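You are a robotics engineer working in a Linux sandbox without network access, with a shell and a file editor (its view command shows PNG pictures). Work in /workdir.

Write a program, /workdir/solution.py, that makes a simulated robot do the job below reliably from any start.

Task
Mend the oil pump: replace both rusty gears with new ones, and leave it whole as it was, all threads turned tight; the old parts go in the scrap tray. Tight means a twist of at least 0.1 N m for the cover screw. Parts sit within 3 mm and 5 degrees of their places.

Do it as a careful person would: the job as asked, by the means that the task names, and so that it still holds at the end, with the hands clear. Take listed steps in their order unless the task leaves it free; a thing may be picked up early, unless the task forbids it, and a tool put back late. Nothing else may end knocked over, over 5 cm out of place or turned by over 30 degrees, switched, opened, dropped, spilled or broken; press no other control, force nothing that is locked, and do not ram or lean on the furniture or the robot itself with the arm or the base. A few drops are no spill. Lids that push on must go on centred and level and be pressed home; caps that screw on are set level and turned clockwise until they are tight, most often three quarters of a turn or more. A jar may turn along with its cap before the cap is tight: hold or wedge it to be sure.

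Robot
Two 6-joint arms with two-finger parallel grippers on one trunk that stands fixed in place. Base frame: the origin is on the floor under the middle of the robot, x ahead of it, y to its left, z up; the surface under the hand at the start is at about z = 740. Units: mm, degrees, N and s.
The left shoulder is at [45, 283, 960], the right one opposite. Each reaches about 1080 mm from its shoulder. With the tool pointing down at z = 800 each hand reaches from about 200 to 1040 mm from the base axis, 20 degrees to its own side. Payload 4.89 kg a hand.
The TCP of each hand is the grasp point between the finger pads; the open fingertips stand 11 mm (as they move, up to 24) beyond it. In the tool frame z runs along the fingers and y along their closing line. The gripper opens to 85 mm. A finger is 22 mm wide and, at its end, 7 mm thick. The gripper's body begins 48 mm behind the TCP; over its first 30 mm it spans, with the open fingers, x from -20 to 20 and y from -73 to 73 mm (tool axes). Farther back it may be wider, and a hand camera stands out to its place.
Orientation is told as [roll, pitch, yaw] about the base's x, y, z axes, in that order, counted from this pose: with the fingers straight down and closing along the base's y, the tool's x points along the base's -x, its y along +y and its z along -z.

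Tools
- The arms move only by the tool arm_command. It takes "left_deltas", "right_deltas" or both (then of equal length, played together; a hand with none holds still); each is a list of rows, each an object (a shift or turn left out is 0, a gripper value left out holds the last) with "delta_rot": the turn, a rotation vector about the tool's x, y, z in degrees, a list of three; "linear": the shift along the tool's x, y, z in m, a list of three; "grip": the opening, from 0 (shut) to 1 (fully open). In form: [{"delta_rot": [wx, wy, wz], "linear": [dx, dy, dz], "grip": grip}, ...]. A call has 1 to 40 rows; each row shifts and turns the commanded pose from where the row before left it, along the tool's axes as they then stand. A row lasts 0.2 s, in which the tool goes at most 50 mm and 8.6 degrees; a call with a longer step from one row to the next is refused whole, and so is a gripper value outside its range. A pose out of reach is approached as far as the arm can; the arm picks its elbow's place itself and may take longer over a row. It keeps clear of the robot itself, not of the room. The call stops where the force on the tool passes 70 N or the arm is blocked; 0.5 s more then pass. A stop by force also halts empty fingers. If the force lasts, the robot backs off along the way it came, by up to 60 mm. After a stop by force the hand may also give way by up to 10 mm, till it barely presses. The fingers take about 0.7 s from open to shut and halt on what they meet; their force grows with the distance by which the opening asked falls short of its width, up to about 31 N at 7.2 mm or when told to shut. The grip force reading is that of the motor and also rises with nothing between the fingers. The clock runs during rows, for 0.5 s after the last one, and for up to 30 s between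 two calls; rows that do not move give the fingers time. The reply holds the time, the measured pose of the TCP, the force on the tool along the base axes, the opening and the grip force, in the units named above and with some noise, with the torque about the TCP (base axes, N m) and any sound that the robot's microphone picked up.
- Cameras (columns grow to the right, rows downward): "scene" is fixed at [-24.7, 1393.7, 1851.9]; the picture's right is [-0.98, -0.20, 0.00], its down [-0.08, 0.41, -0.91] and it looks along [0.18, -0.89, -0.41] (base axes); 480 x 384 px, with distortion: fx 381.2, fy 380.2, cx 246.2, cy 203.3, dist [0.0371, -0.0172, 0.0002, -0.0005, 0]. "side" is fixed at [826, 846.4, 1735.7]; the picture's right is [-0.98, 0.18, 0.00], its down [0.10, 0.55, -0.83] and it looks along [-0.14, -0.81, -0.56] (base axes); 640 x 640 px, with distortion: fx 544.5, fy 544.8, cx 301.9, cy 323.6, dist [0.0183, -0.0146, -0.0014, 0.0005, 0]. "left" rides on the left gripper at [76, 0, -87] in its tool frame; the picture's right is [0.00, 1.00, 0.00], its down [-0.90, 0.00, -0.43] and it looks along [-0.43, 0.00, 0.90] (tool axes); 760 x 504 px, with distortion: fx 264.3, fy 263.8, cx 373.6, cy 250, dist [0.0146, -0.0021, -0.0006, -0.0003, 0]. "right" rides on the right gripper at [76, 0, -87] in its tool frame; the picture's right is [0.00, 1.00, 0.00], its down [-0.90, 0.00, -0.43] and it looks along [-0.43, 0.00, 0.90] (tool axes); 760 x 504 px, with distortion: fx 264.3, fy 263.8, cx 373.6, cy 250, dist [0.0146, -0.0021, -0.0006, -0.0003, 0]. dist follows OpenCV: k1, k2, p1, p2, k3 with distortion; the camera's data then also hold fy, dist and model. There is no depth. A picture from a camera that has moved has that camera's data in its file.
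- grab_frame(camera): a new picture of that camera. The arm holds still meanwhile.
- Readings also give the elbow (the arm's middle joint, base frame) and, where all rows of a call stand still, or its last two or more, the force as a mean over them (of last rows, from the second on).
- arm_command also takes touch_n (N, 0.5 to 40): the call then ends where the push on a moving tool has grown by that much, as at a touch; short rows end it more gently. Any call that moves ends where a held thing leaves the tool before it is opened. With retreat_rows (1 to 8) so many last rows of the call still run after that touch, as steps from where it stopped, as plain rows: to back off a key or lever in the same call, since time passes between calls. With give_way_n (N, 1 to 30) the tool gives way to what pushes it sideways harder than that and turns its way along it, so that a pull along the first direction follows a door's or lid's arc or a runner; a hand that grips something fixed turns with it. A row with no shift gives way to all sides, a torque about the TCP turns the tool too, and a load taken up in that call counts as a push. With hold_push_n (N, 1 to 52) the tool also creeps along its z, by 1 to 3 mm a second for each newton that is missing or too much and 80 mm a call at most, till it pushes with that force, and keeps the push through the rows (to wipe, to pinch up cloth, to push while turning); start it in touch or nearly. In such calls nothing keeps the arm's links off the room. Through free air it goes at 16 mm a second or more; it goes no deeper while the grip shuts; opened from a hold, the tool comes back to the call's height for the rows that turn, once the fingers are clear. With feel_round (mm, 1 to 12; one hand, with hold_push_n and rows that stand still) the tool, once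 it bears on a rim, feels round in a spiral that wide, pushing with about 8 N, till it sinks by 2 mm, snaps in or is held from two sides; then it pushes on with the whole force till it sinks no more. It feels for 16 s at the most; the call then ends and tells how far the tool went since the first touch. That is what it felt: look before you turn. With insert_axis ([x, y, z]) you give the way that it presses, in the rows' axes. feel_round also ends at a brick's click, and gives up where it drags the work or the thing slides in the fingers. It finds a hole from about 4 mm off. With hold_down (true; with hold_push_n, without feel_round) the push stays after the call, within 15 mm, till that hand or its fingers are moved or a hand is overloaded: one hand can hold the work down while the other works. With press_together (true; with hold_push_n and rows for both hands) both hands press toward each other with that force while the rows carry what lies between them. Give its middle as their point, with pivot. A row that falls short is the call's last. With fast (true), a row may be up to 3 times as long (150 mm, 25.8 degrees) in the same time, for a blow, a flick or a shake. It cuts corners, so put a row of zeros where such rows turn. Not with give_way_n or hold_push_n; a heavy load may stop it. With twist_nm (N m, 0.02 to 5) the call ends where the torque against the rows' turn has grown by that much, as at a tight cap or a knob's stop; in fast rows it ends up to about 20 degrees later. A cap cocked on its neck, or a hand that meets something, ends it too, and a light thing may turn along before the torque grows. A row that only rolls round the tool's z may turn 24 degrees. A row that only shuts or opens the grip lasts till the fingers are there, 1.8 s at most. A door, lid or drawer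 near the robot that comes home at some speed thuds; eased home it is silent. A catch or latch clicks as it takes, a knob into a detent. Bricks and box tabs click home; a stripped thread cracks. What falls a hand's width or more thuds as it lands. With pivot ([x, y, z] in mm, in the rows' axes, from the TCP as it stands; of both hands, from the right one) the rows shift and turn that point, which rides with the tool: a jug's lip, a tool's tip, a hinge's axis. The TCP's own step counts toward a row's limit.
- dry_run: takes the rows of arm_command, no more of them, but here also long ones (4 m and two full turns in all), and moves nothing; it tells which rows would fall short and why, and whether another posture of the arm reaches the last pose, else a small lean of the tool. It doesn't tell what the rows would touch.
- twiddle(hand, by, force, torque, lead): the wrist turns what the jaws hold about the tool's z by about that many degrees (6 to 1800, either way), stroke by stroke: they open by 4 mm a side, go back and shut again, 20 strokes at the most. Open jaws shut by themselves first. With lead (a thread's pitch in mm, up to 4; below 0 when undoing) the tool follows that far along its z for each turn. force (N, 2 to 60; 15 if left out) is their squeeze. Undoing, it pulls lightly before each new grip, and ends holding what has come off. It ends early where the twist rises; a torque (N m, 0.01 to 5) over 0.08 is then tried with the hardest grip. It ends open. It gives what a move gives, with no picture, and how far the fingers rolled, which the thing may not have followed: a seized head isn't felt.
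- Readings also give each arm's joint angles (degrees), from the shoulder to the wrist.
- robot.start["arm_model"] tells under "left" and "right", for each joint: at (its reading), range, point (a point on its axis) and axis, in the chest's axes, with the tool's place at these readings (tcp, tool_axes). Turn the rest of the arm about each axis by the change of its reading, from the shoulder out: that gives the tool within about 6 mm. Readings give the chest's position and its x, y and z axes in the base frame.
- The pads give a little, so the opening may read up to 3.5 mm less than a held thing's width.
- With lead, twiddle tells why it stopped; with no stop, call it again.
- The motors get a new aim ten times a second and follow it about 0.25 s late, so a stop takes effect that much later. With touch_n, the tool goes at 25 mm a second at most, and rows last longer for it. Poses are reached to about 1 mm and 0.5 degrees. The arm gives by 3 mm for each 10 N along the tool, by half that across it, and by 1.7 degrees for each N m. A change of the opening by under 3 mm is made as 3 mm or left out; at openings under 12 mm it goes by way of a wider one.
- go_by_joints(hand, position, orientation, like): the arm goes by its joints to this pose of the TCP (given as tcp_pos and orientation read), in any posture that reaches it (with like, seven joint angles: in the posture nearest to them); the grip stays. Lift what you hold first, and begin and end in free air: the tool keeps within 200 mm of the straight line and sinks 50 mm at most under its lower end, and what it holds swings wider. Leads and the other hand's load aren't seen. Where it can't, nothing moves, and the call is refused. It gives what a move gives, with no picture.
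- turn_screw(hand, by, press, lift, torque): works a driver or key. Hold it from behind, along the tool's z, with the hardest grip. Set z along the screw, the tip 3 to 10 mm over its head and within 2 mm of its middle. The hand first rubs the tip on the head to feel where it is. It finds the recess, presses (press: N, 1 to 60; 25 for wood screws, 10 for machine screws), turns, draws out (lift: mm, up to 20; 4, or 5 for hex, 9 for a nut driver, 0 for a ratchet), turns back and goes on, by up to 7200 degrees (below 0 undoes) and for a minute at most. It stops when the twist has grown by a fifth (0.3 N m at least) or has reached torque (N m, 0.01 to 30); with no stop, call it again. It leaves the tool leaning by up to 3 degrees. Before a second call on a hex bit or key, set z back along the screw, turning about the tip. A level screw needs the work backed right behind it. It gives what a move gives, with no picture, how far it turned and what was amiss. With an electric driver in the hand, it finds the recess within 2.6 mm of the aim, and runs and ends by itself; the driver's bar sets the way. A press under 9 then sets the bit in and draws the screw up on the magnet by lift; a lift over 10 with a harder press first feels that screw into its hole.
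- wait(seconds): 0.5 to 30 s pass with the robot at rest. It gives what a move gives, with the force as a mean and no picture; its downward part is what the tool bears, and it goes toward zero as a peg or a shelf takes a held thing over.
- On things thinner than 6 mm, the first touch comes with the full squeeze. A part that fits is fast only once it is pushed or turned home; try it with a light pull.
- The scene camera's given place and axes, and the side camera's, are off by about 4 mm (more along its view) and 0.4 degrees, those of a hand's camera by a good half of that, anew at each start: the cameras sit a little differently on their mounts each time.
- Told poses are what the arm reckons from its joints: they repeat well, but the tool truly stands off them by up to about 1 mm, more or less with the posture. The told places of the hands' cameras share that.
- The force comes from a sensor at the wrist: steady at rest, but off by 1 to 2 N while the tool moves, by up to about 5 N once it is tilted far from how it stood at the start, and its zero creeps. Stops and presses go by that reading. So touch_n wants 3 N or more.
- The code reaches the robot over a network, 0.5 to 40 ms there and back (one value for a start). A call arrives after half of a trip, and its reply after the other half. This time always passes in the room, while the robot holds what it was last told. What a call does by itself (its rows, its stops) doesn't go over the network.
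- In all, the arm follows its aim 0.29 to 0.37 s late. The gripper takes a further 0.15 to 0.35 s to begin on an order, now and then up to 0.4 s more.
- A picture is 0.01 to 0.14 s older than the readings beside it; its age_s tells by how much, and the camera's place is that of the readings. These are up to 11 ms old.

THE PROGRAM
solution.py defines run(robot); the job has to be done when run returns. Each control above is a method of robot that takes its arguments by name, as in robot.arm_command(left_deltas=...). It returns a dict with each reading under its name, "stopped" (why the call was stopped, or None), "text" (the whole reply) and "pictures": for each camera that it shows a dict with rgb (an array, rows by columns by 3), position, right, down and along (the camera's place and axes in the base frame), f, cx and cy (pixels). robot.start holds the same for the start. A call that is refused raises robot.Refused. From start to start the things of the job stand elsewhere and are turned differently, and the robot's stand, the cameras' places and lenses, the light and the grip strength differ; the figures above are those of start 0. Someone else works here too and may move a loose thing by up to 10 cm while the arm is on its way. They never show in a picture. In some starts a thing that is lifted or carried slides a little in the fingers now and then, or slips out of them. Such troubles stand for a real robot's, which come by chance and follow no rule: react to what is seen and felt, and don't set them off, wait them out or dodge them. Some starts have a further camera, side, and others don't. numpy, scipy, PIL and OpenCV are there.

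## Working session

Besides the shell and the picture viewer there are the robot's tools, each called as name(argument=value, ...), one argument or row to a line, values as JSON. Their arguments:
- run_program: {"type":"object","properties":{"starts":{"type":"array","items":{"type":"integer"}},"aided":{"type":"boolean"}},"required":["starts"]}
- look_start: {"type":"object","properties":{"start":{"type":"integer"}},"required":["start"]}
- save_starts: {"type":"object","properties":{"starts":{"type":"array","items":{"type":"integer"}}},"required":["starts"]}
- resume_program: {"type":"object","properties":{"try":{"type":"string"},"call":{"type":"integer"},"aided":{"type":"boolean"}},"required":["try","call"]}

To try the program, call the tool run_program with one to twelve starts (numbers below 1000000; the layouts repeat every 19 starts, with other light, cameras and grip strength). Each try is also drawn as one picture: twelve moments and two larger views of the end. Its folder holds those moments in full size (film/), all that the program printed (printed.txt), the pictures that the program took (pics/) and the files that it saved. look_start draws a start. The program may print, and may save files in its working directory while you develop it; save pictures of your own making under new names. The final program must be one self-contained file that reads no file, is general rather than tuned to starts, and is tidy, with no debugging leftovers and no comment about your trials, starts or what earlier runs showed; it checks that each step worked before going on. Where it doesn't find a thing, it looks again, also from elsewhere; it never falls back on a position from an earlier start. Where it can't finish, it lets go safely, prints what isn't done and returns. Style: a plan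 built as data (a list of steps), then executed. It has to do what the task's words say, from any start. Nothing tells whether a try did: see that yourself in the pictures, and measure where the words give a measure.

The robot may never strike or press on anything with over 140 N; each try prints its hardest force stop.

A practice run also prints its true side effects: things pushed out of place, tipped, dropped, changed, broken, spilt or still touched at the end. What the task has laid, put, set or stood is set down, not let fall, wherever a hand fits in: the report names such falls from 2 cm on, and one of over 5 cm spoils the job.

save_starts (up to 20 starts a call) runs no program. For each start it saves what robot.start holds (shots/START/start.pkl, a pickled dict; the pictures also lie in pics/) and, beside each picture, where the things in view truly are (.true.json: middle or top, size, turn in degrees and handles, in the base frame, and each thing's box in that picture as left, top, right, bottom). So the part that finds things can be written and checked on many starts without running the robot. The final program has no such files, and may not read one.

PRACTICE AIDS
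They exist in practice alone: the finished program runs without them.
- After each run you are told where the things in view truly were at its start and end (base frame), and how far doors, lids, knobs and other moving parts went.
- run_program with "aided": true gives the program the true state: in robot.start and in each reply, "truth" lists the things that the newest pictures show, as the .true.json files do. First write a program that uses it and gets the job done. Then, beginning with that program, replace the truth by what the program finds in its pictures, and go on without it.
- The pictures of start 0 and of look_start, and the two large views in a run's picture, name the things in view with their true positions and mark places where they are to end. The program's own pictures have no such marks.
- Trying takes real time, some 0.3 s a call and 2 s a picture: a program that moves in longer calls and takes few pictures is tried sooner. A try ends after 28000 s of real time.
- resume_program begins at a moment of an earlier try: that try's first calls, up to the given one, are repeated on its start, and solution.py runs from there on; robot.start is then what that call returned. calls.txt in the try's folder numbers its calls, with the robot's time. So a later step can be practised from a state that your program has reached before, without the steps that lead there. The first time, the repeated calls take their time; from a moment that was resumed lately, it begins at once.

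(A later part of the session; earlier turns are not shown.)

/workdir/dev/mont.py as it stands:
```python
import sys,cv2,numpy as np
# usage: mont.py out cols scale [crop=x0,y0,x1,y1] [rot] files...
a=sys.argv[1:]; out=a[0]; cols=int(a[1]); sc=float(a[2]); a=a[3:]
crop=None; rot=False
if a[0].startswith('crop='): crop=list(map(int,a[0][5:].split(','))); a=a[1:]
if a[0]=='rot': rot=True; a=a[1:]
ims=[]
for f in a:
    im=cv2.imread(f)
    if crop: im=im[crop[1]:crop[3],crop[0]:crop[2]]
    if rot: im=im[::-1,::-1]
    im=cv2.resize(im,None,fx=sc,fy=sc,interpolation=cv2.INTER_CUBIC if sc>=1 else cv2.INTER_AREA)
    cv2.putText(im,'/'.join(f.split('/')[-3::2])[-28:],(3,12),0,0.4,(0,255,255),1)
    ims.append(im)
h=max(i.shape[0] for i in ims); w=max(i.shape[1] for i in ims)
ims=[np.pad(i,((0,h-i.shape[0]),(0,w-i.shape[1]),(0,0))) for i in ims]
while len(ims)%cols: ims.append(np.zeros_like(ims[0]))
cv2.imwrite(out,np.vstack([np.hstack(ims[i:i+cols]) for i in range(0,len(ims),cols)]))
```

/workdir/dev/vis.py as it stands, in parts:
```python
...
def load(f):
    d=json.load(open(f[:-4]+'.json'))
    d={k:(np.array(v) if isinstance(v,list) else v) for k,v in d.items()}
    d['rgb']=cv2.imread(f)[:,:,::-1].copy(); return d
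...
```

```bash
mkdir -p /workdir/src && cd /workdir && cat > src/a_core.py <<'EOF'
"""Mend the oil pump: cover off, rusty gears to the scrap tray, new gears in, cover on, screws tight.

The left hand does the work. The right hand turns the screwdriver round for it and
holds it in between. The loosened screws stay in their holes in the cover.
Units are mm, degrees, N and N m; places are in the base frame unless said otherwise.
"""
import cv2
import numpy as np
from scipy import ndimage
from scipy.optimize import least_squares
from scipy.spatial.transform import Rotation

# ------------------------------------------------------------------ geometry

UP = np.array([0., 0., 1.])
TOOL_DOWN = np.diag([-1., 1., -1.])


class Trouble(Exception):
    """A step that did not work."""


def heading(angle):
    return np.array([np.cos(np.radians(angle)), np.sin(np.radians(angle)), 0.])


def bearing(vector):
    return np.degrees(np.arctan2(vector[1], vector[0]))


def wrap(angle, period=360.):
    return (angle + period / 2) % period - period / 2


def unit(vector):
    return vector / max(np.linalg.norm(vector), 1e-9)


def at(point, z):
    return np.array([point[0], point[1], z], float)


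def apart(a, b):
    """Distance seen from above."""
    return np.hypot(a[0] - b[0], a[1] - b[1])


def turn(rotvec):
    return Rotation.from_rotvec(np.asarray(rotvec, float), degrees=True).as_matrix()


def attitude(yaw, lean=(0., 0., 0.)):
    """Tool axes: fingers down, turned by yaw, then tipped by the level rotation vector lean."""
    return turn(lean) @ turn(yaw * UP) @ TOOL_DOWN


def yaw_and_lean(axes):
    pivot = np.cross(-UP, axes[:, 2])
    lean = unit(pivot) * np.degrees(np.arctan2(np.linalg.norm(pivot), -axes[2, 2]))
    return bearing(-turn(-lean) @ axes[:, 0]), lean


def axes_from(z, x):
    return np.column_stack([x, np.cross(z, x), z])


# ---------------------------------------------------------------------- arms

class Arms:
    """Both arms and the newest readings."""

    def __init__(self, robot):
        self.robot, self.reading = robot, robot.start
        self.left, self.right = Arm(self, "left"), Arm(self, "right")


class Arm:
    STEP, TURN, ROLL, ROWS = 45., 8.3, 23.9, 40          # per row, and rows per call
    GIVE = np.array([.15, .15, .3])                      # mm per N along the tool's axes
    WRIST, LINK, OFFSET, SPAN = 242., 100., 134., 807.   # the arm's build, and its easy stretch

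    def __init__(self, arms, hand):
        self.arms, self.hand = arms, hand
        self.zero = np.zeros(3)
        self.side = 1. if hand == "left" else -1.
        start = arms.robot.start
        self.shoulder = np.add(start["arm_model"][hand]["point"][0], start["chest position"])

    def read(self, name):
        return np.array(self.arms.reading[f"{self.hand}_{name}"], float)

    @property
    def place(self):
        return self.read("tcp_pos")

    @property
    def axes(self):
        return Rotation.from_euler("xyz", self.read("orientation"), degrees=True).as_matrix() @ TOOL_DOWN

    @property
    def width(self):
        return float(self.read("width"))

    @property
    def force(self):
        return self.read("ft_force") - self.zero

    def tare(self):
        self.zero = self.read("ft_force")

    def point(self, offset):
        """Where a point that rides with the tool is now."""
        return self.place + self.axes @ offset

    def plane(self, place, axes):
        """The wrist, from the shoulder, and the heading of the arm's upright plane."""
        wrist = place - self.WRIST * axes[:, 2] - self.shoulder
        aside = np.degrees(np.arcsin(min(1., self.OFFSET / np.hypot(*wrist[:2]))))
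        return wrist, bearing(wrist) + self.side * aside

    def reaches(self, place, axes, span=SPAN):
        wrist, angle = self.plane(place, axes)
        forearm_end = wrist - self.LINK * unit(np.cross(axes[:, 2], heading(angle - 90)))
        return np.hypot(forearm_end @ heading(angle), forearm_end[2]) <= span

    def lean_to_reach(self, point, offset, yaw, span=SPAN):
        """Tool axes, as upright as can be, that bring a point of the tool to a place."""
        across = heading(bearing(point - self.shoulder) - 90)
        for angle in np.arange(0., 60., .5):
            axes = attitude(yaw, angle * across)
            if self.reaches(point - axes @ offset, axes, span):
                return axes
        raise Trouble("a thing is out of reach")

    def rows(self, waypoints, offset, loaded):
        """Rows through waypoints (place, axes[, mm per row]) of a tool point; None is a pause."""
        place, axes = self.place, self.axes
        if loaded:
            place = place - axes @ (self.GIVE * (axes.T @ self.force))
        yaw, lean = yaw_and_lean(axes)
        joints = self.read("joint angles")
        yaw += 360. * np.round((joints[6] - joints[0] - yaw) / 360.)
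        rows = []

        def segment(goal, goal_yaw, goal_lean, step):
            nonlocal place, axes, yaw, lean
            start, tip = place + axes @ offset, np.linalg.norm(goal_lean - lean)
            shift = np.linalg.norm(goal - start)
            rolls = tip < 1e-6 and shift < 3.
            swing = np.hypot(goal_yaw - yaw, tip)
            count = int(np.ceil(max(shift / step + np.radians(swing) * np.linalg.norm(offset[:2] if rolls else offset) / 200.,
                                    swing / (self.ROLL if rolls else self.TURN), 1.)))
            for share in np.arange(1, count + 1) / count:
                new_axes = attitude(yaw + share * (goal_yaw - yaw), lean + share * (goal_lean - lean))
                new_place = start + share * (goal - start) - new_axes @ offset
                spin = Rotation.from_matrix(axes.T @ new_axes).as_rotvec(degrees=True)
                rows.append({"linear": (axes.T @ (new_place - place) / 1000.).tolist(),
                             "delta_rot": np.round(spin, 5).tolist()})
                place, axes = new_place, new_axes
            yaw, lean = goal_yaw, goal_lean

        for waypoint in waypoints:
            if waypoint is None:
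                rows.append({})
                continue
            goal, goal_axes = np.asarray(waypoint[0], float), waypoint[1]
            goal_yaw, goal_lean = yaw_and_lean(goal_axes)
            middle = self.plane(goal - goal_axes @ offset, goal_axes)[1]
            goal_yaw = middle + wrap(goal_yaw - middle)
            if abs(goal_yaw - yaw) > 50. and np.linalg.norm(goal - place - axes @ offset) >= 3.:
                segment(place + axes @ offset, goal_yaw, lean, self.STEP)
            segment(goal, goal_yaw, goal_lean, waypoint[2] if len(waypoint) > 2 else self.STEP)
        return rows

    def send(self, rows, **options):
        for first in range(0, len(rows), self.ROWS):
            self.arms.reading = self.arms.robot.arm_command(
                **{f"{self.hand}_deltas": rows[first:first + self.ROWS]}, **options)
            if self.arms.reading["stopped"]:
                break
        return self.arms.reading["stopped"]

    def move(self, *waypoints, offset=np.zeros(3), opening=None, loaded=False, **options):
        """Go through the waypoints; gives the reason if the robot stopped on the way."""
        rows = self.rows(waypoints, offset, loaded)
        if opening is not None:
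            rows[0]["grip"] = opening / 85.
        return self.send(rows, **options)

    def settle(self, point, axes, offset=np.zeros(3), within=.4):
        """Take out what the last move left over."""
        for _ in range(2):
            if np.linalg.norm(self.point(offset) - point) <= within:
                break
            self.move((point, axes), offset=offset)

    def grip(self, opening):
        self.send([{"grip": opening / 85.}])
        return self.width

EOF
cat > dev/s1.py <<'EOF'
import json, time
def truth(robot, r):
    return r.get('truth', [])
def run(robot):
    t0=time.time()
    A=Arms(robot); L=A.left; T={}
    def pic():
        r=robot.grab_frame(camera='left')
        for t in r['truth']:
            if 'centre' in t: T[t['name']+str(t['centre'])]=t
    CAM=np.array([76.,0,-87])
    def view(pt,h,yaw):
        off=np.array([76-0.14*h,0,-87+h]); R=L.lean_to_reach(pt,off,yaw)
        s=L.move((pt-R@off,R),None); pic(); print(A.reading['t'],L.place,L.read('orientation'),s)
    view(np.array([740,20,740.]),380,-45)
    o=np.array([t['centre'] for t in T.values() if t['name']=='pump cover'][0],float)
    ex,ey=heading(-135),heading(-45)
    for e in (130,-110,-330): view(at(o+e*ex-45*ey,740),260,-45)
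    L.move((at(o,930),attitude(-45)))
    for yaw,z in ((-135,870),(-45,870),(45,870),(135,870)):
        R=L.lean_to_reach(at(o,806),np.array([0,0,z-806.]),yaw)
        L.move((at(o,806),R),None,offset=np.array([0,0,z-806.])); pic(); print(A.reading['t'],L.place,L.read('orientation'))
    L.move((at(o+20*ex,930),attitude(45)))
    for t in list(T.values()):
        c=np.array(t['centre'],float)
        if apart(c,o)>400: continue
        if t['name'].startswith('stubby'):
            R=attitude(t['yaw']+180); g=c-26*heading(t['yaw'])
            L.move((at(g,900),R),(at(g,850),R),None,opening=60); pic()
            L.move((at(g,900),R))
    for t in list(T.values()):
        c=np.array(t['centre'],float)
        if apart(c,o)>400: continue
        if t['name']=='new gear':
            yaw=bearing(c-L.shoulder)+7+180+25
            for tilt in (30,35,40,45):
                R=attitude(yaw)@turn([0,tilt,0])
                if L.reaches(at(c,880)-15*R[:,2],R): break
            g=at(c,808)-8*heading(yaw+180)
            L.move((at(g,900)-20*R[:,2],R),(at(g,860),R),None,opening=40); pic(); print('gear',tilt,A.reading['t'],L.place-at(g,860),L.read('orientation'),L.read('joint angles'))
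            L.move((at(g,900)-20*R[:,2],R))
    json.dump(list(T.values()),open('truth.json','w'))
    print('real',time.time()-t0)
EOF
cat src/a_core.py dev/s1.py > solution.py; python3 -c "
import sys; sys.path.insert(0,'.')
import solution as S, numpy as np, pickle
class R: start=pickle.load(open('shots/0/start.pkl','rb'))
print([k for k in R.start])
A=S.Arms(R); L=A.left
Rm=S.attitude(-160)@S.turn([0,30,0]); print(Rm)
for d in (900,910,920): print(L.reaches(L.shoulder*[1,1,0]+d*S.heading(-20)+[0,0,830],S.attitude(0),817))
r=L.rows([(np.array([700,0,900.]),Rm),None],np.zeros(3),False); print(len(r), r[0], r[-2])
"
```

```text
['stopped', 'text', 't', 'left_tcp_pos', 'left_orientation', 'left_ft_force', 'left_ft_torque', 'left_width', 'left_finger_force', 'left_joint angles', 'left_elbow', 'right_tcp_pos', 'right_orientation', 'right_ft_force', 'right_ft_torque', 'right_width', 'right_finger_force', 'right_joint angles', 'right_elbow', 'chest position', 'chest axes', 'pictures', 'arm_model']
[[ 0.81379768  0.34202014  0.46984631]
 [ 0.29619813 -0.93969262  0.17101007]
 [ 0.5         0.         -0.8660254 ]]
False
False
False
16 {'linear': [0.0, 0.0, 0.0], 'delta_rot': [-0.0, 0.0, 22.85714]} {'linear': [-0.004416514515534213, 0.03298640453503906, 0.024800411723090995], 'delta_rot': [-0.00409, 3.76175, -0.0011]}
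```

```bash
cd /workdir && sed -i 's/unit(np.cross(axes\[:, 2\], heading(angle - 90)))/unit(np.cross(axes[:, 2], heading(angle + 90)))/' src/a_core.py && cat src/a_core.py dev/s1.py > solution.py; python3 -c "
import sys; sys.path.insert(0,'.')
import solution as S, numpy as np, pickle
class R: start=pickle.load(open('shots/0/start.pkl','rb'))
A=S.Arms(R); L=A.left
for d in (900,910,918,921): print(L.reaches(L.shoulder*[1,1,0]+d*S.heading(-20)+[0,0,830],S.attitude(0),817))
"
```

```text
True
True
True
False
```

run_program(
  starts=[19,20,21,25,33,36],
  aided=true,
)

```text
start 19: the program ran to its end; ended at 37 s after 27 calls; force stops 0; side effects: none; picture: runs/017_start19/film.png
truly, at the start (base frame, mm): new gear middle [673.0, 69.0, 768.0], turned 162.0 degrees; new gear middle [1073.0, 183.0, 768.0], turned 25.0 degrees; pump cover middle [796.0, 33.0, 810.0], turned -135.0 degrees; cover screw middle [808.0, 77.0, 800.0], turned -135.0 degrees; cover screw middle [841.0, 45.0, 800.0], turned -135.0 degrees; cover screw middle [768.0, 4.0, 800.0], turned -135.0 degrees; scrap tray top [618.0, -88.0, 744.0], turned -163.0 degrees; screw block middle [739.0, 163.0, 747.0], turned -142.0 degrees; stubby screwdriver middle [869.0, 266.0, 756.0], turned -140.0 degrees; scrap tray middle [618.0, -88.0, 755.0], turned -163.0 degrees; pin drawer middle [511.0, -624.0, 779.0], slid to 0.0 (shut 0.0, open 326.0); leaflet middle [943.0, -101.0, 873.0], turned -137.0 degrees; gear block middle [950.0, 130.0, 755.0], turned -144.0 degrees; rod heater timer middle [871.0, -693.0, 1050.0], turned to 0.0 degrees (shut 0.0, open 90.0)
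truly, at the end (base frame, mm): new gear middle [673.0, 69.0, 768.0], turned 162.0 degrees; new gear middle [1073.0, 183.0, 768.0], turned 25.0 degrees; pump cover middle [796.0, 33.0, 810.0], turned -135.0 degrees; cover screw middle [808.0, 77.0, 800.0], turned -135.0 degrees; cover screw middle [841.0, 45.0, 800.0], turned -135.0 degrees; cover screw middle [768.0, 4.0, 800.0], turned -135.0 degrees; scrap tray top [618.0, -88.0, 744.0], turned -163.0 degrees; gear block middle [950.0, 130.0, 755.0], turned -144.0 degrees; stubby screwdriver middle [869.0, 266.0, 756.0], turned -140.0 degrees; precombustion cup middle [1011.0, 404.0, 749.0], turned -75.0 degrees; leaflet middle [943.0, -101.0, 873.0], turned -137.0 degrees; precombustion cup middle [1065.0, 443.0, 749.0], turned -155.0 degrees; scrap tray middle [618.0, -88.0, 755.0], turned -163.0 degrees; screw block middle [739.0, 163.0, 747.0], turned -142.0 degrees; leaflet middle [1381.0, 302.0, 873.0], turned -135.0 degrees; precombustion cup middle [1101.0, 496.0, 749.0], turned -100.0 degrees
truly, parts that move: pin drawer slides from 0 (shut) to 326 (open) mm: 0 at the start, 0 to 0 on the way, 0 at the end; rod heater timer turns from 0 (shut) to 90 (open) degrees: 0 at the start, 0 to 0 on the way, 0 at the end
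2.3 [ 755.5    3.6 1032.7] [ -0.1   0.1 -45. ] None
4.0 [701.2 -54.6 912.8] [  0.1  -0.2 -44.9] None
6.0 [869.6 114.  912.6] [  0.   -0.2 -44.9] None
7.9 [992.  274.3 916.4] [  6.8  -8.8 -45.7] None
12.0 [795.7  33.4 869.8] [-1.000e-01 -5.000e-01 -1.351e+02]
15.1 [795.6  33.3 870.1] [  0.    0.1 -44.9]
18.2 [795.5  33.3 869.8] [-0.1  0.  45.1]
21.2 [796.1  33.1 869.9] [  0.    0.  134.8]
gear 30 31.6 [ 7.69403962 -9.39124354 -0.5       ] [  -0.2   29.9 -175.8] [  24.4   34.8    0.   101.8  163.3  104.  -154.7]
gear 45 36.0 [ 0.07151081 -0.41693513 -0.6       ] [   0.    44.8 -161.2] [  10.6   81.5    0.    16.9  139.2  110.2 -158.2]
real 57.2763466835022

start 20: the program ran to its end; ended at 38 s after 27 calls; force stops 0; side effects: none; picture: runs/017_start20/film.png
truly, at the start (base frame, mm): new gear middle [708.0, 43.0, 768.0], turned -159.0 degrees; new gear middle [978.0, 203.0, 768.0], turned 134.0 degrees; pump cover middle [761.0, -3.0, 810.0], turned -135.0 degrees; cover screw middle [773.0, 42.0, 800.0], turned -135.0 degrees; cover screw middle [805.0, 9.0, 800.0], turned -135.0 degrees; cover screw middle [733.0, -31.0, 800.0], turned -135.0 degrees; scrap tray top [631.0, -123.0, 744.0], turned -139.0 degrees; scrap tray middle [631.0, -123.0, 755.0], turned -139.0 degrees; leaflet middle [868.0, -171.0, 873.0], turned -136.0 degrees; stubby screwdriver middle [837.0, 207.0, 756.0], turned -137.0 degrees
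truly, at the end (base frame, mm): new gear middle [708.0, 43.0, 768.0], turned -159.0 degrees; new gear middle [978.0, 203.0, 768.0], turned 134.0 degrees; pump cover middle [761.0, -3.0, 810.0], turned -135.0 degrees; cover screw middle [733.0, -31.0, 800.0], turned -135.0 degrees; scrap tray top [631.0, -123.0, 744.0], turned -139.0 degrees; gear block middle [923.0, 106.0, 755.0], turned -139.0 degrees; screw block middle [870.0, 156.0, 747.0], turned -135.0 degrees; stubby screwdriver middle [837.0, 207.0, 756.0], turned -137.0 degrees; precombustion cup middle [975.0, 369.0, 749.0], turned -75.0 degrees; precombustion cup middle [1030.0, 408.0, 749.0], turned -155.0 degrees; precombustion cup middle [1066.0, 460.0, 749.0], turned -100.0 degrees; scrap tray middle [631.0, -123.0, 755.0], turned -139.0 degrees; leaflet middle [868.0, -171.0, 873.0], turned -136.0 degrees; small exhaust valve middle [1165.0, 511.0, 795.0], turned -135.0 degrees; leaflet middle [1346.0, 266.0, 873.0], turned -135.0 degrees; leaflet middle [1298.0, -68.0, 873.0], turned 45.0 degrees
2.4 [ 755.2    3.4 1032.9] [ -0.2   0.  -44.8] None
4.2 [665.9 -89.9 913.1] [  0.2  -0.2 -45.2] None
6.3 [834.4  78.7 913.3] [  0.2   0.1 -45.2] None
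8.3 [967.8 238.7 915.2] [  4.2  -6.1 -45.2] None
12.8 [760.8  -3.8 870.5] [-1.000e-01  1.000e-01 -1.349e+02]
15.9 [761.4  -2.2 870.7] [ -0.1  -0.1 -45.1]
19.1 [760.9  -3.3 869. ] [ 0.  -0.1 45.2]
22.3 [761.2  -3.5 870.1] [1.000e-01 1.000e-01 1.347e+02]
gear 30 32.5 [-0.10400183  0.35300839  0.7       ] [   0.2   29.9 -178.3] [  24.2   37.5    0.    96.5  161.4  102.4 -157.2]
gear 30 36.4 [-1.02253578  1.56554791  1.2       ] [  -0.2   30.2 -161.3] [   8.7   60.7    0.    50.8  138.8  103.6 -155.8]
real 72.72967910766602

start 21: the program ran to its end; ended at 36 s after 27 calls; force stops 0; side effects: none; picture: runs/017_start21/film.png
truly, at the start (base frame, mm): new gear middle [1023.0, 128.0, 768.0], turned 175.0 degrees; new gear middle [653.0, -22.0, 768.0], turned -53.0 degrees; pump cover middle [761.0, -73.0, 810.0], turned -135.0 degrees; cover screw middle [773.0, -29.0, 800.0], turned -135.0 degrees; cover screw middle [805.0, -61.0, 800.0], turned -135.0 degrees; cover screw middle [733.0, -102.0, 800.0], turned -135.0 degrees; scrap tray top [629.0, -159.0, 744.0], turned -152.0 degrees; scrap tray middle [629.0, -159.0, 755.0], turned -152.0 degrees; stubby screwdriver middle [746.0, 65.0, 756.0], turned -114.0 degrees; screw block middle [875.0, 124.0, 747.0], turned -145.0 degrees; leaflet middle [890.0, -225.0, 873.0], turned -134.0 degrees; precombustion cup middle [975.0, 298.0, 749.0], turned -75.0 degrees; gear block middle [935.0, 50.0, 755.0], turned -134.0 degrees; precombustion cup middle [1030.0, 337.0, 749.0], turned -155.0 degrees; pin drawer middle [476.0, -730.0, 779.0], slid to 0.0 (shut 0.0, open 326.0)
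truly, at the end (base frame, mm): new gear middle [1023.0, 128.0, 768.0], turned 175.0 degrees; new gear middle [653.0, -22.0, 768.0], turned -53.0 degrees; pump cover middle [761.0, -73.0, 810.0], turned -135.0 degrees; cover screw middle [773.0, -29.0, 800.0], turned -135.0 degrees; cover screw middle [805.0, -61.0, 800.0], turned -135.0 degrees; cover screw middle [733.0, -102.0, 800.0], turned -135.0 degrees; scrap tray top [629.0, -159.0, 744.0], turned -152.0 degrees; scrap tray middle [629.0, -159.0, 755.0], turned -152.0 degrees; stubby screwdriver middle [746.0, 65.0, 756.0], turned -114.0 degrees; screw block middle [875.0, 124.0, 747.0], turned -145.0 degrees; leaflet middle [890.0, -225.0, 873.0], turned -134.0 degrees; gear block middle [935.0, 50.0, 755.0], turned -134.0 degrees; pin drawer middle [476.0, -730.0, 779.0], slid to 0.0 (shut 0.0, open 326.0)
truly, parts that move: pin drawer slides from 0 (shut) to 326 (open) mm: 0 at the start, 0 to 0 on the way, 0 at the end
2.4 [ 756.     3.6 1033. ] [ -0.1   0.  -45. ] None
4.3 [ 665.1 -160.9  913.2] [ -0.1  -0.1 -44.9] None
6.4 [836.    7.9 913.2] [  0.1   0.3 -44.9] None
8.5 [961.8 171.8 916.1] [  5.1  -8.8 -45.6] None
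13.0 [761.1 -72.3 869.3] [   0.     0.  -134.9]
14.8 [761.  -73.5 870.3] [  0.1   0.  -44.8]
17.9 [761.2 -73.6 870.6] [ 0.1  0.  44.6]
21.0 [761.2 -72.6 869.1] [ 2.000e-01 -1.000e-01  1.352e+02]
gear 30 30.7 [ 0.72282561 -0.51242614  0.2       ] [  -0.4   29.9 -165.3] [  12.7   75.6    0.    20.3  122.8  103.6 -155.8]
gear 30 34.9 [-0.32696591  0.9437018   0.1       ] [-1.000e-01  2.970e+01  1.751e+02] [  30.6   36.5    0.    98.4  162.2  102.5 -157.3]
real 70.75544452667236

start 25: the program ran to its end; ended at 35 s after 27 calls; force stops 0; side effects: none; picture: runs/017_start25/film.png
truly, at the start (base frame, mm): new gear middle [1036.0, 99.0, 768.0], turned -174.0 degrees; new gear middle [712.0, 86.0, 768.0], turned -16.0 degrees; pump cover middle [725.0, -38.0, 810.0], turned -135.0 degrees; cover screw middle [738.0, 7.0, 800.0], turned -135.0 degrees; cover screw middle [770.0, -26.0, 800.0], turned -135.0 degrees; cover screw middle [697.0, -66.0, 800.0], turned -135.0 degrees; scrap tray top [552.0, -132.0, 744.0], turned -127.0 degrees; scrap tray middle [552.0, -132.0, 755.0], turned -127.0 degrees; leaflet middle [908.0, -142.0, 873.0], turned -136.0 degrees; stubby screwdriver middle [802.0, 181.0, 756.0], turned -133.0 degrees; screw block middle [832.0, 125.0, 747.0], turned -138.0 degrees
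truly, at the end (base frame, mm): new gear middle [1036.0, 99.0, 768.0], turned -174.0 degrees; new gear middle [712.0, 86.0, 768.0], turned -16.0 degrees; pump cover middle [725.0, -38.0, 810.0], turned -135.0 degrees; cover screw middle [738.0, 7.0, 800.0], turned -135.0 degrees; cover screw middle [770.0, -26.0, 800.0], turned -135.0 degrees; cover screw middle [697.0, -66.0, 800.0], turned -135.0 degrees; scrap tray top [552.0, -132.0, 744.0], turned -127.0 degrees; screw block middle [832.0, 125.0, 747.0], turned -138.0 degrees; stubby screwdriver middle [802.0, 181.0, 756.0], turned -133.0 degrees; gear block middle [869.0, 44.0, 755.0], turned -148.0 degrees; scrap tray middle [552.0, -132.0, 755.0], turned -127.0 degrees; leaflet middle [908.0, -142.0, 873.0], turned -136.0 degrees; precombustion cup middle [940.0, 333.0, 749.0], turned -75.0 degrees; precombustion cup middle [995.0, 373.0, 749.0], turned -155.0 degrees
2.3 [ 755.6    3.6 1032.8] [ -0.1  -0.2 -45.2] None
4.2 [ 629.8 -126.3  913. ] [  0.2   0.1 -45.1] None
6.3 [798.4  44.7 913. ] [ -0.1   0.1 -44.7] None
8.2 [942.4 202.  914.6] [  2.2  -3.5 -44.8] None
12.6 [724.3 -37.5 870. ] [ 1.000e-01  0.000e+00 -1.346e+02]
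15.7 [725.7 -38.2 869.9] [ -0.1   0.  -45.2]
18.8 [724.2 -38.  870.1] [ 0.   0.  45.1]
20.5 [726.1 -38.2 869.9] [ 1.000e-01 -2.000e-01  1.351e+02]
gear 40 30.2 [ 0.06949825 -0.09345941  0.1       ] [   0.    40.2 -166.2] [  15.2   77.8    0.    21.6  135.9  108.2 -157.1]
gear 30 34.2 [-0.12881901 -1.12156533  0.8       ] [   0.3   29.8 -174.7] [  21.1   35.9    0.    99.5  162.7  102.4 -156.8]
real 70.17073941230774

start 33: the program ran to its end; ended at 36 s after 27 calls; force stops 0; side effects: none; picture: runs/017_start33/film.png
truly, at the start (base frame, mm): new gear middle [886.0, 16.0, 768.0], turned 109.0 degrees; new gear middle [1024.0, 296.0, 768.0], turned 132.0 degrees; pump cover middle [796.0, 33.0, 810.0], turned -135.0 degrees; cover screw middle [808.0, 77.0, 800.0], turned -135.0 degrees; cover screw middle [841.0, 45.0, 800.0], turned -135.0 degrees; cover screw middle [768.0, 4.0, 800.0], turned -135.0 degrees; scrap tray top [651.0, -36.0, 744.0], turned -148.0 degrees; scrap tray middle [651.0, -36.0, 755.0], turned -148.0 degrees; stubby screwdriver middle [753.0, 152.0, 756.0], turned -162.0 degrees; leaflet middle [948.0, -123.0, 873.0], turned -136.0 degrees; screw block middle [899.0, 215.0, 747.0], turned -146.0 degrees
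truly, at the end (base frame, mm): new gear middle [886.0, 16.0, 768.0], turned 109.0 degrees; new gear middle [1024.0, 296.0, 768.0], turned 132.0 degrees; pump cover middle [796.0, 33.0, 810.0], turned -135.0 degrees; cover screw middle [808.0, 77.0, 800.0], turned -135.0 degrees; cover screw middle [841.0, 45.0, 800.0], turned -135.0 degrees; cover screw middle [768.0, 4.0, 800.0], turned -135.0 degrees; scrap tray top [651.0, -36.0, 744.0], turned -148.0 degrees; precombustion cup middle [1011.0, 404.0, 749.0], turned -75.0 degrees; screw block middle [899.0, 215.0, 747.0], turned -146.0 degrees; precombustion cup middle [1065.0, 443.0, 749.0], turned -155.0 degrees; gear block middle [961.0, 111.0, 755.0], turned -146.0 degrees; precombustion cup middle [1101.0, 496.0, 749.0], turned -100.0 degrees; stubby screwdriver middle [753.0, 152.0, 756.0], turned -162.0 degrees; small exhaust valve middle [1200.0, 547.0, 795.0], turned -135.0 degrees; scrap tray middle [651.0, -36.0, 755.0], turned -148.0 degrees; leaflet middle [1381.0, 302.0, 873.0], turned -135.0 degrees
2.7 [ 755.     3.7 1032.5] [ -0.2   0.1 -45.2] None
4.4 [701.8 -55.3 913.2] [  0.1  -0.2 -45.1] None
6.5 [868.7 115.8 913.3] [  0.   -0.1 -44.6] None
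8.5 [991.3 274.5 916.6] [  7.1  -8.7 -45.7] None
12.9 [795.4  33.5 869.8] [  -0.3   -0.3 -135.1]
16.0 [796.3  33.2 870.4] [ -0.1  -0.1 -45. ]
19.1 [796.3  33.1 870.5] [ 0.2 -0.1 45.1]
22.2 [796.2  33.  870.2] [-1.00e-01  3.00e-01  1.35e+02]
gear 30 31.2 [0.05697584 1.02857433 0.1       ] [  -0.2   29.7 -174.3] [  21.3   57.3    0.    57.6  141.8  103.2 -156.1]
gear 30 35.0 [ 1.56941549 -0.36000022  1.4       ] [  -0.3   30.  -155.9] [   3.    66.4    0.    39.1  132.6  103.5 -156.1]
real 58.061893463134766

start 36: the program ran to its end; ended at 36 s after 27 calls; force stops 0; side effects: none; picture: runs/017_start36/film.png
truly, at the start (base frame, mm): new gear middle [756.0, 63.0, 768.0], turned 125.0 degrees; new gear middle [829.0, 136.0, 768.0], turned -124.0 degrees; pump cover middle [867.0, 33.0, 810.0], turned -135.0 degrees; cover screw middle [879.0, 77.0, 800.0], turned -135.0 degrees; cover screw middle [911.0, 45.0, 800.0], turned -135.0 degrees; cover screw middle [839.0, 4.0, 800.0], turned -135.0 degrees; scrap tray top [684.0, -20.0, 744.0], turned -142.0 degrees; scrap tray middle [684.0, -20.0, 755.0], turned -142.0 degrees; stubby screwdriver middle [915.0, 278.0, 756.0], turned -130.0 degrees; pin drawer middle [582.0, -624.0, 779.0], slid to 0.0 (shut 0.0, open 326.0)
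truly, at the end (base frame, mm): new gear middle [756.0, 63.0, 768.0], turned 125.0 degrees; new gear middle [829.0, 136.0, 768.0], turned -124.0 degrees; pump cover middle [867.0, 33.0, 810.0], turned -135.0 degrees; cover screw middle [879.0, 77.0, 800.0], turned -135.0 degrees; cover screw middle [911.0, 45.0, 800.0], turned -135.0 degrees; cover screw middle [839.0, 4.0, 800.0], turned -135.0 degrees; scrap tray top [684.0, -20.0, 744.0], turned -142.0 degrees; screw block middle [945.0, 196.0, 747.0], turned -133.0 degrees; stubby screwdriver middle [915.0, 278.0, 756.0], turned -130.0 degrees; scrap tray middle [684.0, -20.0, 755.0], turned -142.0 degrees; gear block middle [1041.0, 136.0, 755.0], turned -141.0 degrees; leaflet middle [1055.0, -76.0, 873.0], turned -133.0 degrees; precombustion cup middle [1081.0, 404.0, 749.0], turned -75.0 degrees; pin drawer middle [582.0, -624.0, 779.0], slid to 0.0 (shut 0.0, open 326.0)
truly, parts that move: pin drawer slides from 0 (shut) to 326 (open) mm: 0 at the start, 0 to 0 on the way, 0 at the end
2.5 [ 755.8    3.7 1033. ] [ -0.1   0.  -45.2] None
4.0 [771.9 -54.4 912.3] [  0.2  -0.1 -44.6] None
6.1 [926.  119.4 915.8] [  2.4  -4.7 -45.2] None
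8.0 [1032.9  277.4  912.5] [ 13.1 -16.5 -47.2] None
12.1 [866.5  33.2 869.9] [   0.    -0.3 -135.1]
15.2 [866.8  33.2 869.8] [  0.1   0.2 -44.7]
18.3 [866.9  33.1 869.5] [ 0.  -0.2 44.9]
21.4 [867.   33.  869.8] [0.000e+00 1.000e-01 1.351e+02]
gear 30 31.7 [ 0.17137162  0.07619112 -0.2       ] [  -0.5   29.9 -175.5] [  21.6   41.     0.    89.9  158.   103.1 -156.9]
gear 30 34.7 [-0.06714435  0.52676748 -0.6       ] [   0.2   29.9 -168.1] [  14.8   44.9    0.    82.4  154.6  102.8 -156.4]
real 70.49187088012695
```

```bash
cd /workdir && ls runs/017_start19 runs/017_start19/pics | head -60; cat runs/017_start19/calls.txt | tail -12; python3 dev/mont.py /tmp/m.png 3 0.72 $(ls runs/017_start19/pics/*_left.png)
```

```text
runs/017_start19:
calls.txt
film
film.png
pics
printed.txt
solution.py
truth.json

runs/017_start19/pics:
000_left.json
000_left.png
000_right.json
000_right.png
000_scene.json
000_scene.png
000_side.json
000_side.png
002_left.json
002_left.png
004_left.json
004_left.png
007_left.json
007_left.png
009_left.json
009_left.png
013_left.json
013_left.png
015_left.json
015_left.png
018_left.json
018_left.png
020_left.json
020_left.png
024_left.json
024_left.png
028_left.json
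028_left.png
031_left.json
031_left.png
16 21.2 s arm_command
17 21.3 s grab_frame
18 23.1 s arm_command
19 25.8 s arm_command
20 25.8 s grab_frame
21 26.8 s arm_command
22 31.6 s arm_command
23 31.7 s grab_frame
24 32.7 s arm_command
25 36.0 s arm_command
26 36.0 s grab_frame
27 37.0 s arm_command
```

View /tmp/m.png

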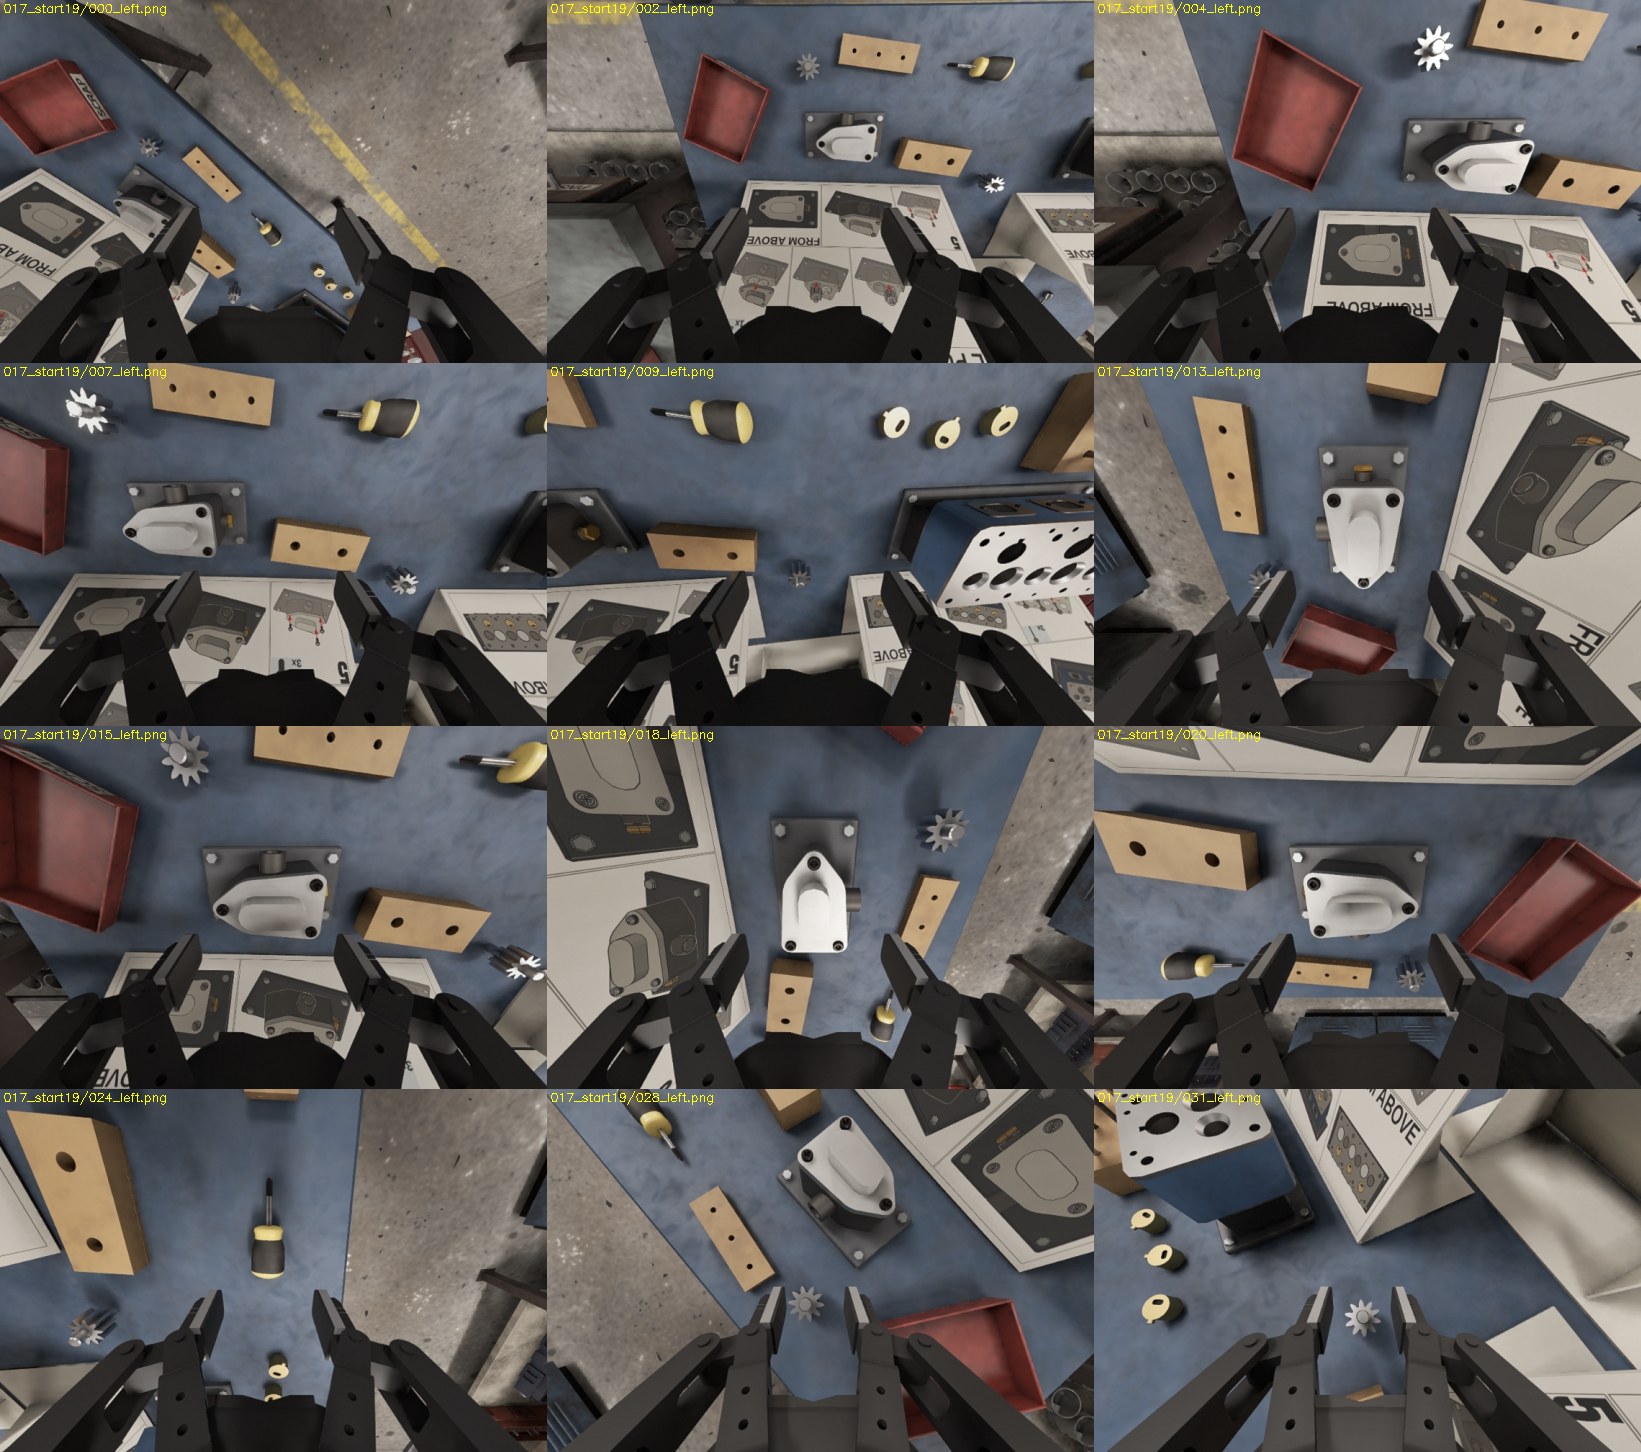

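```bash
cd /workdir && python3 dev/mont.py /tmp/m.png 3 0.72 $(for s in 20 21 25 33 36; do ls runs/017_start$s/pics/*_left.png | sed -n '2p;8p;12p'; done)
```

```text
(no output)
```

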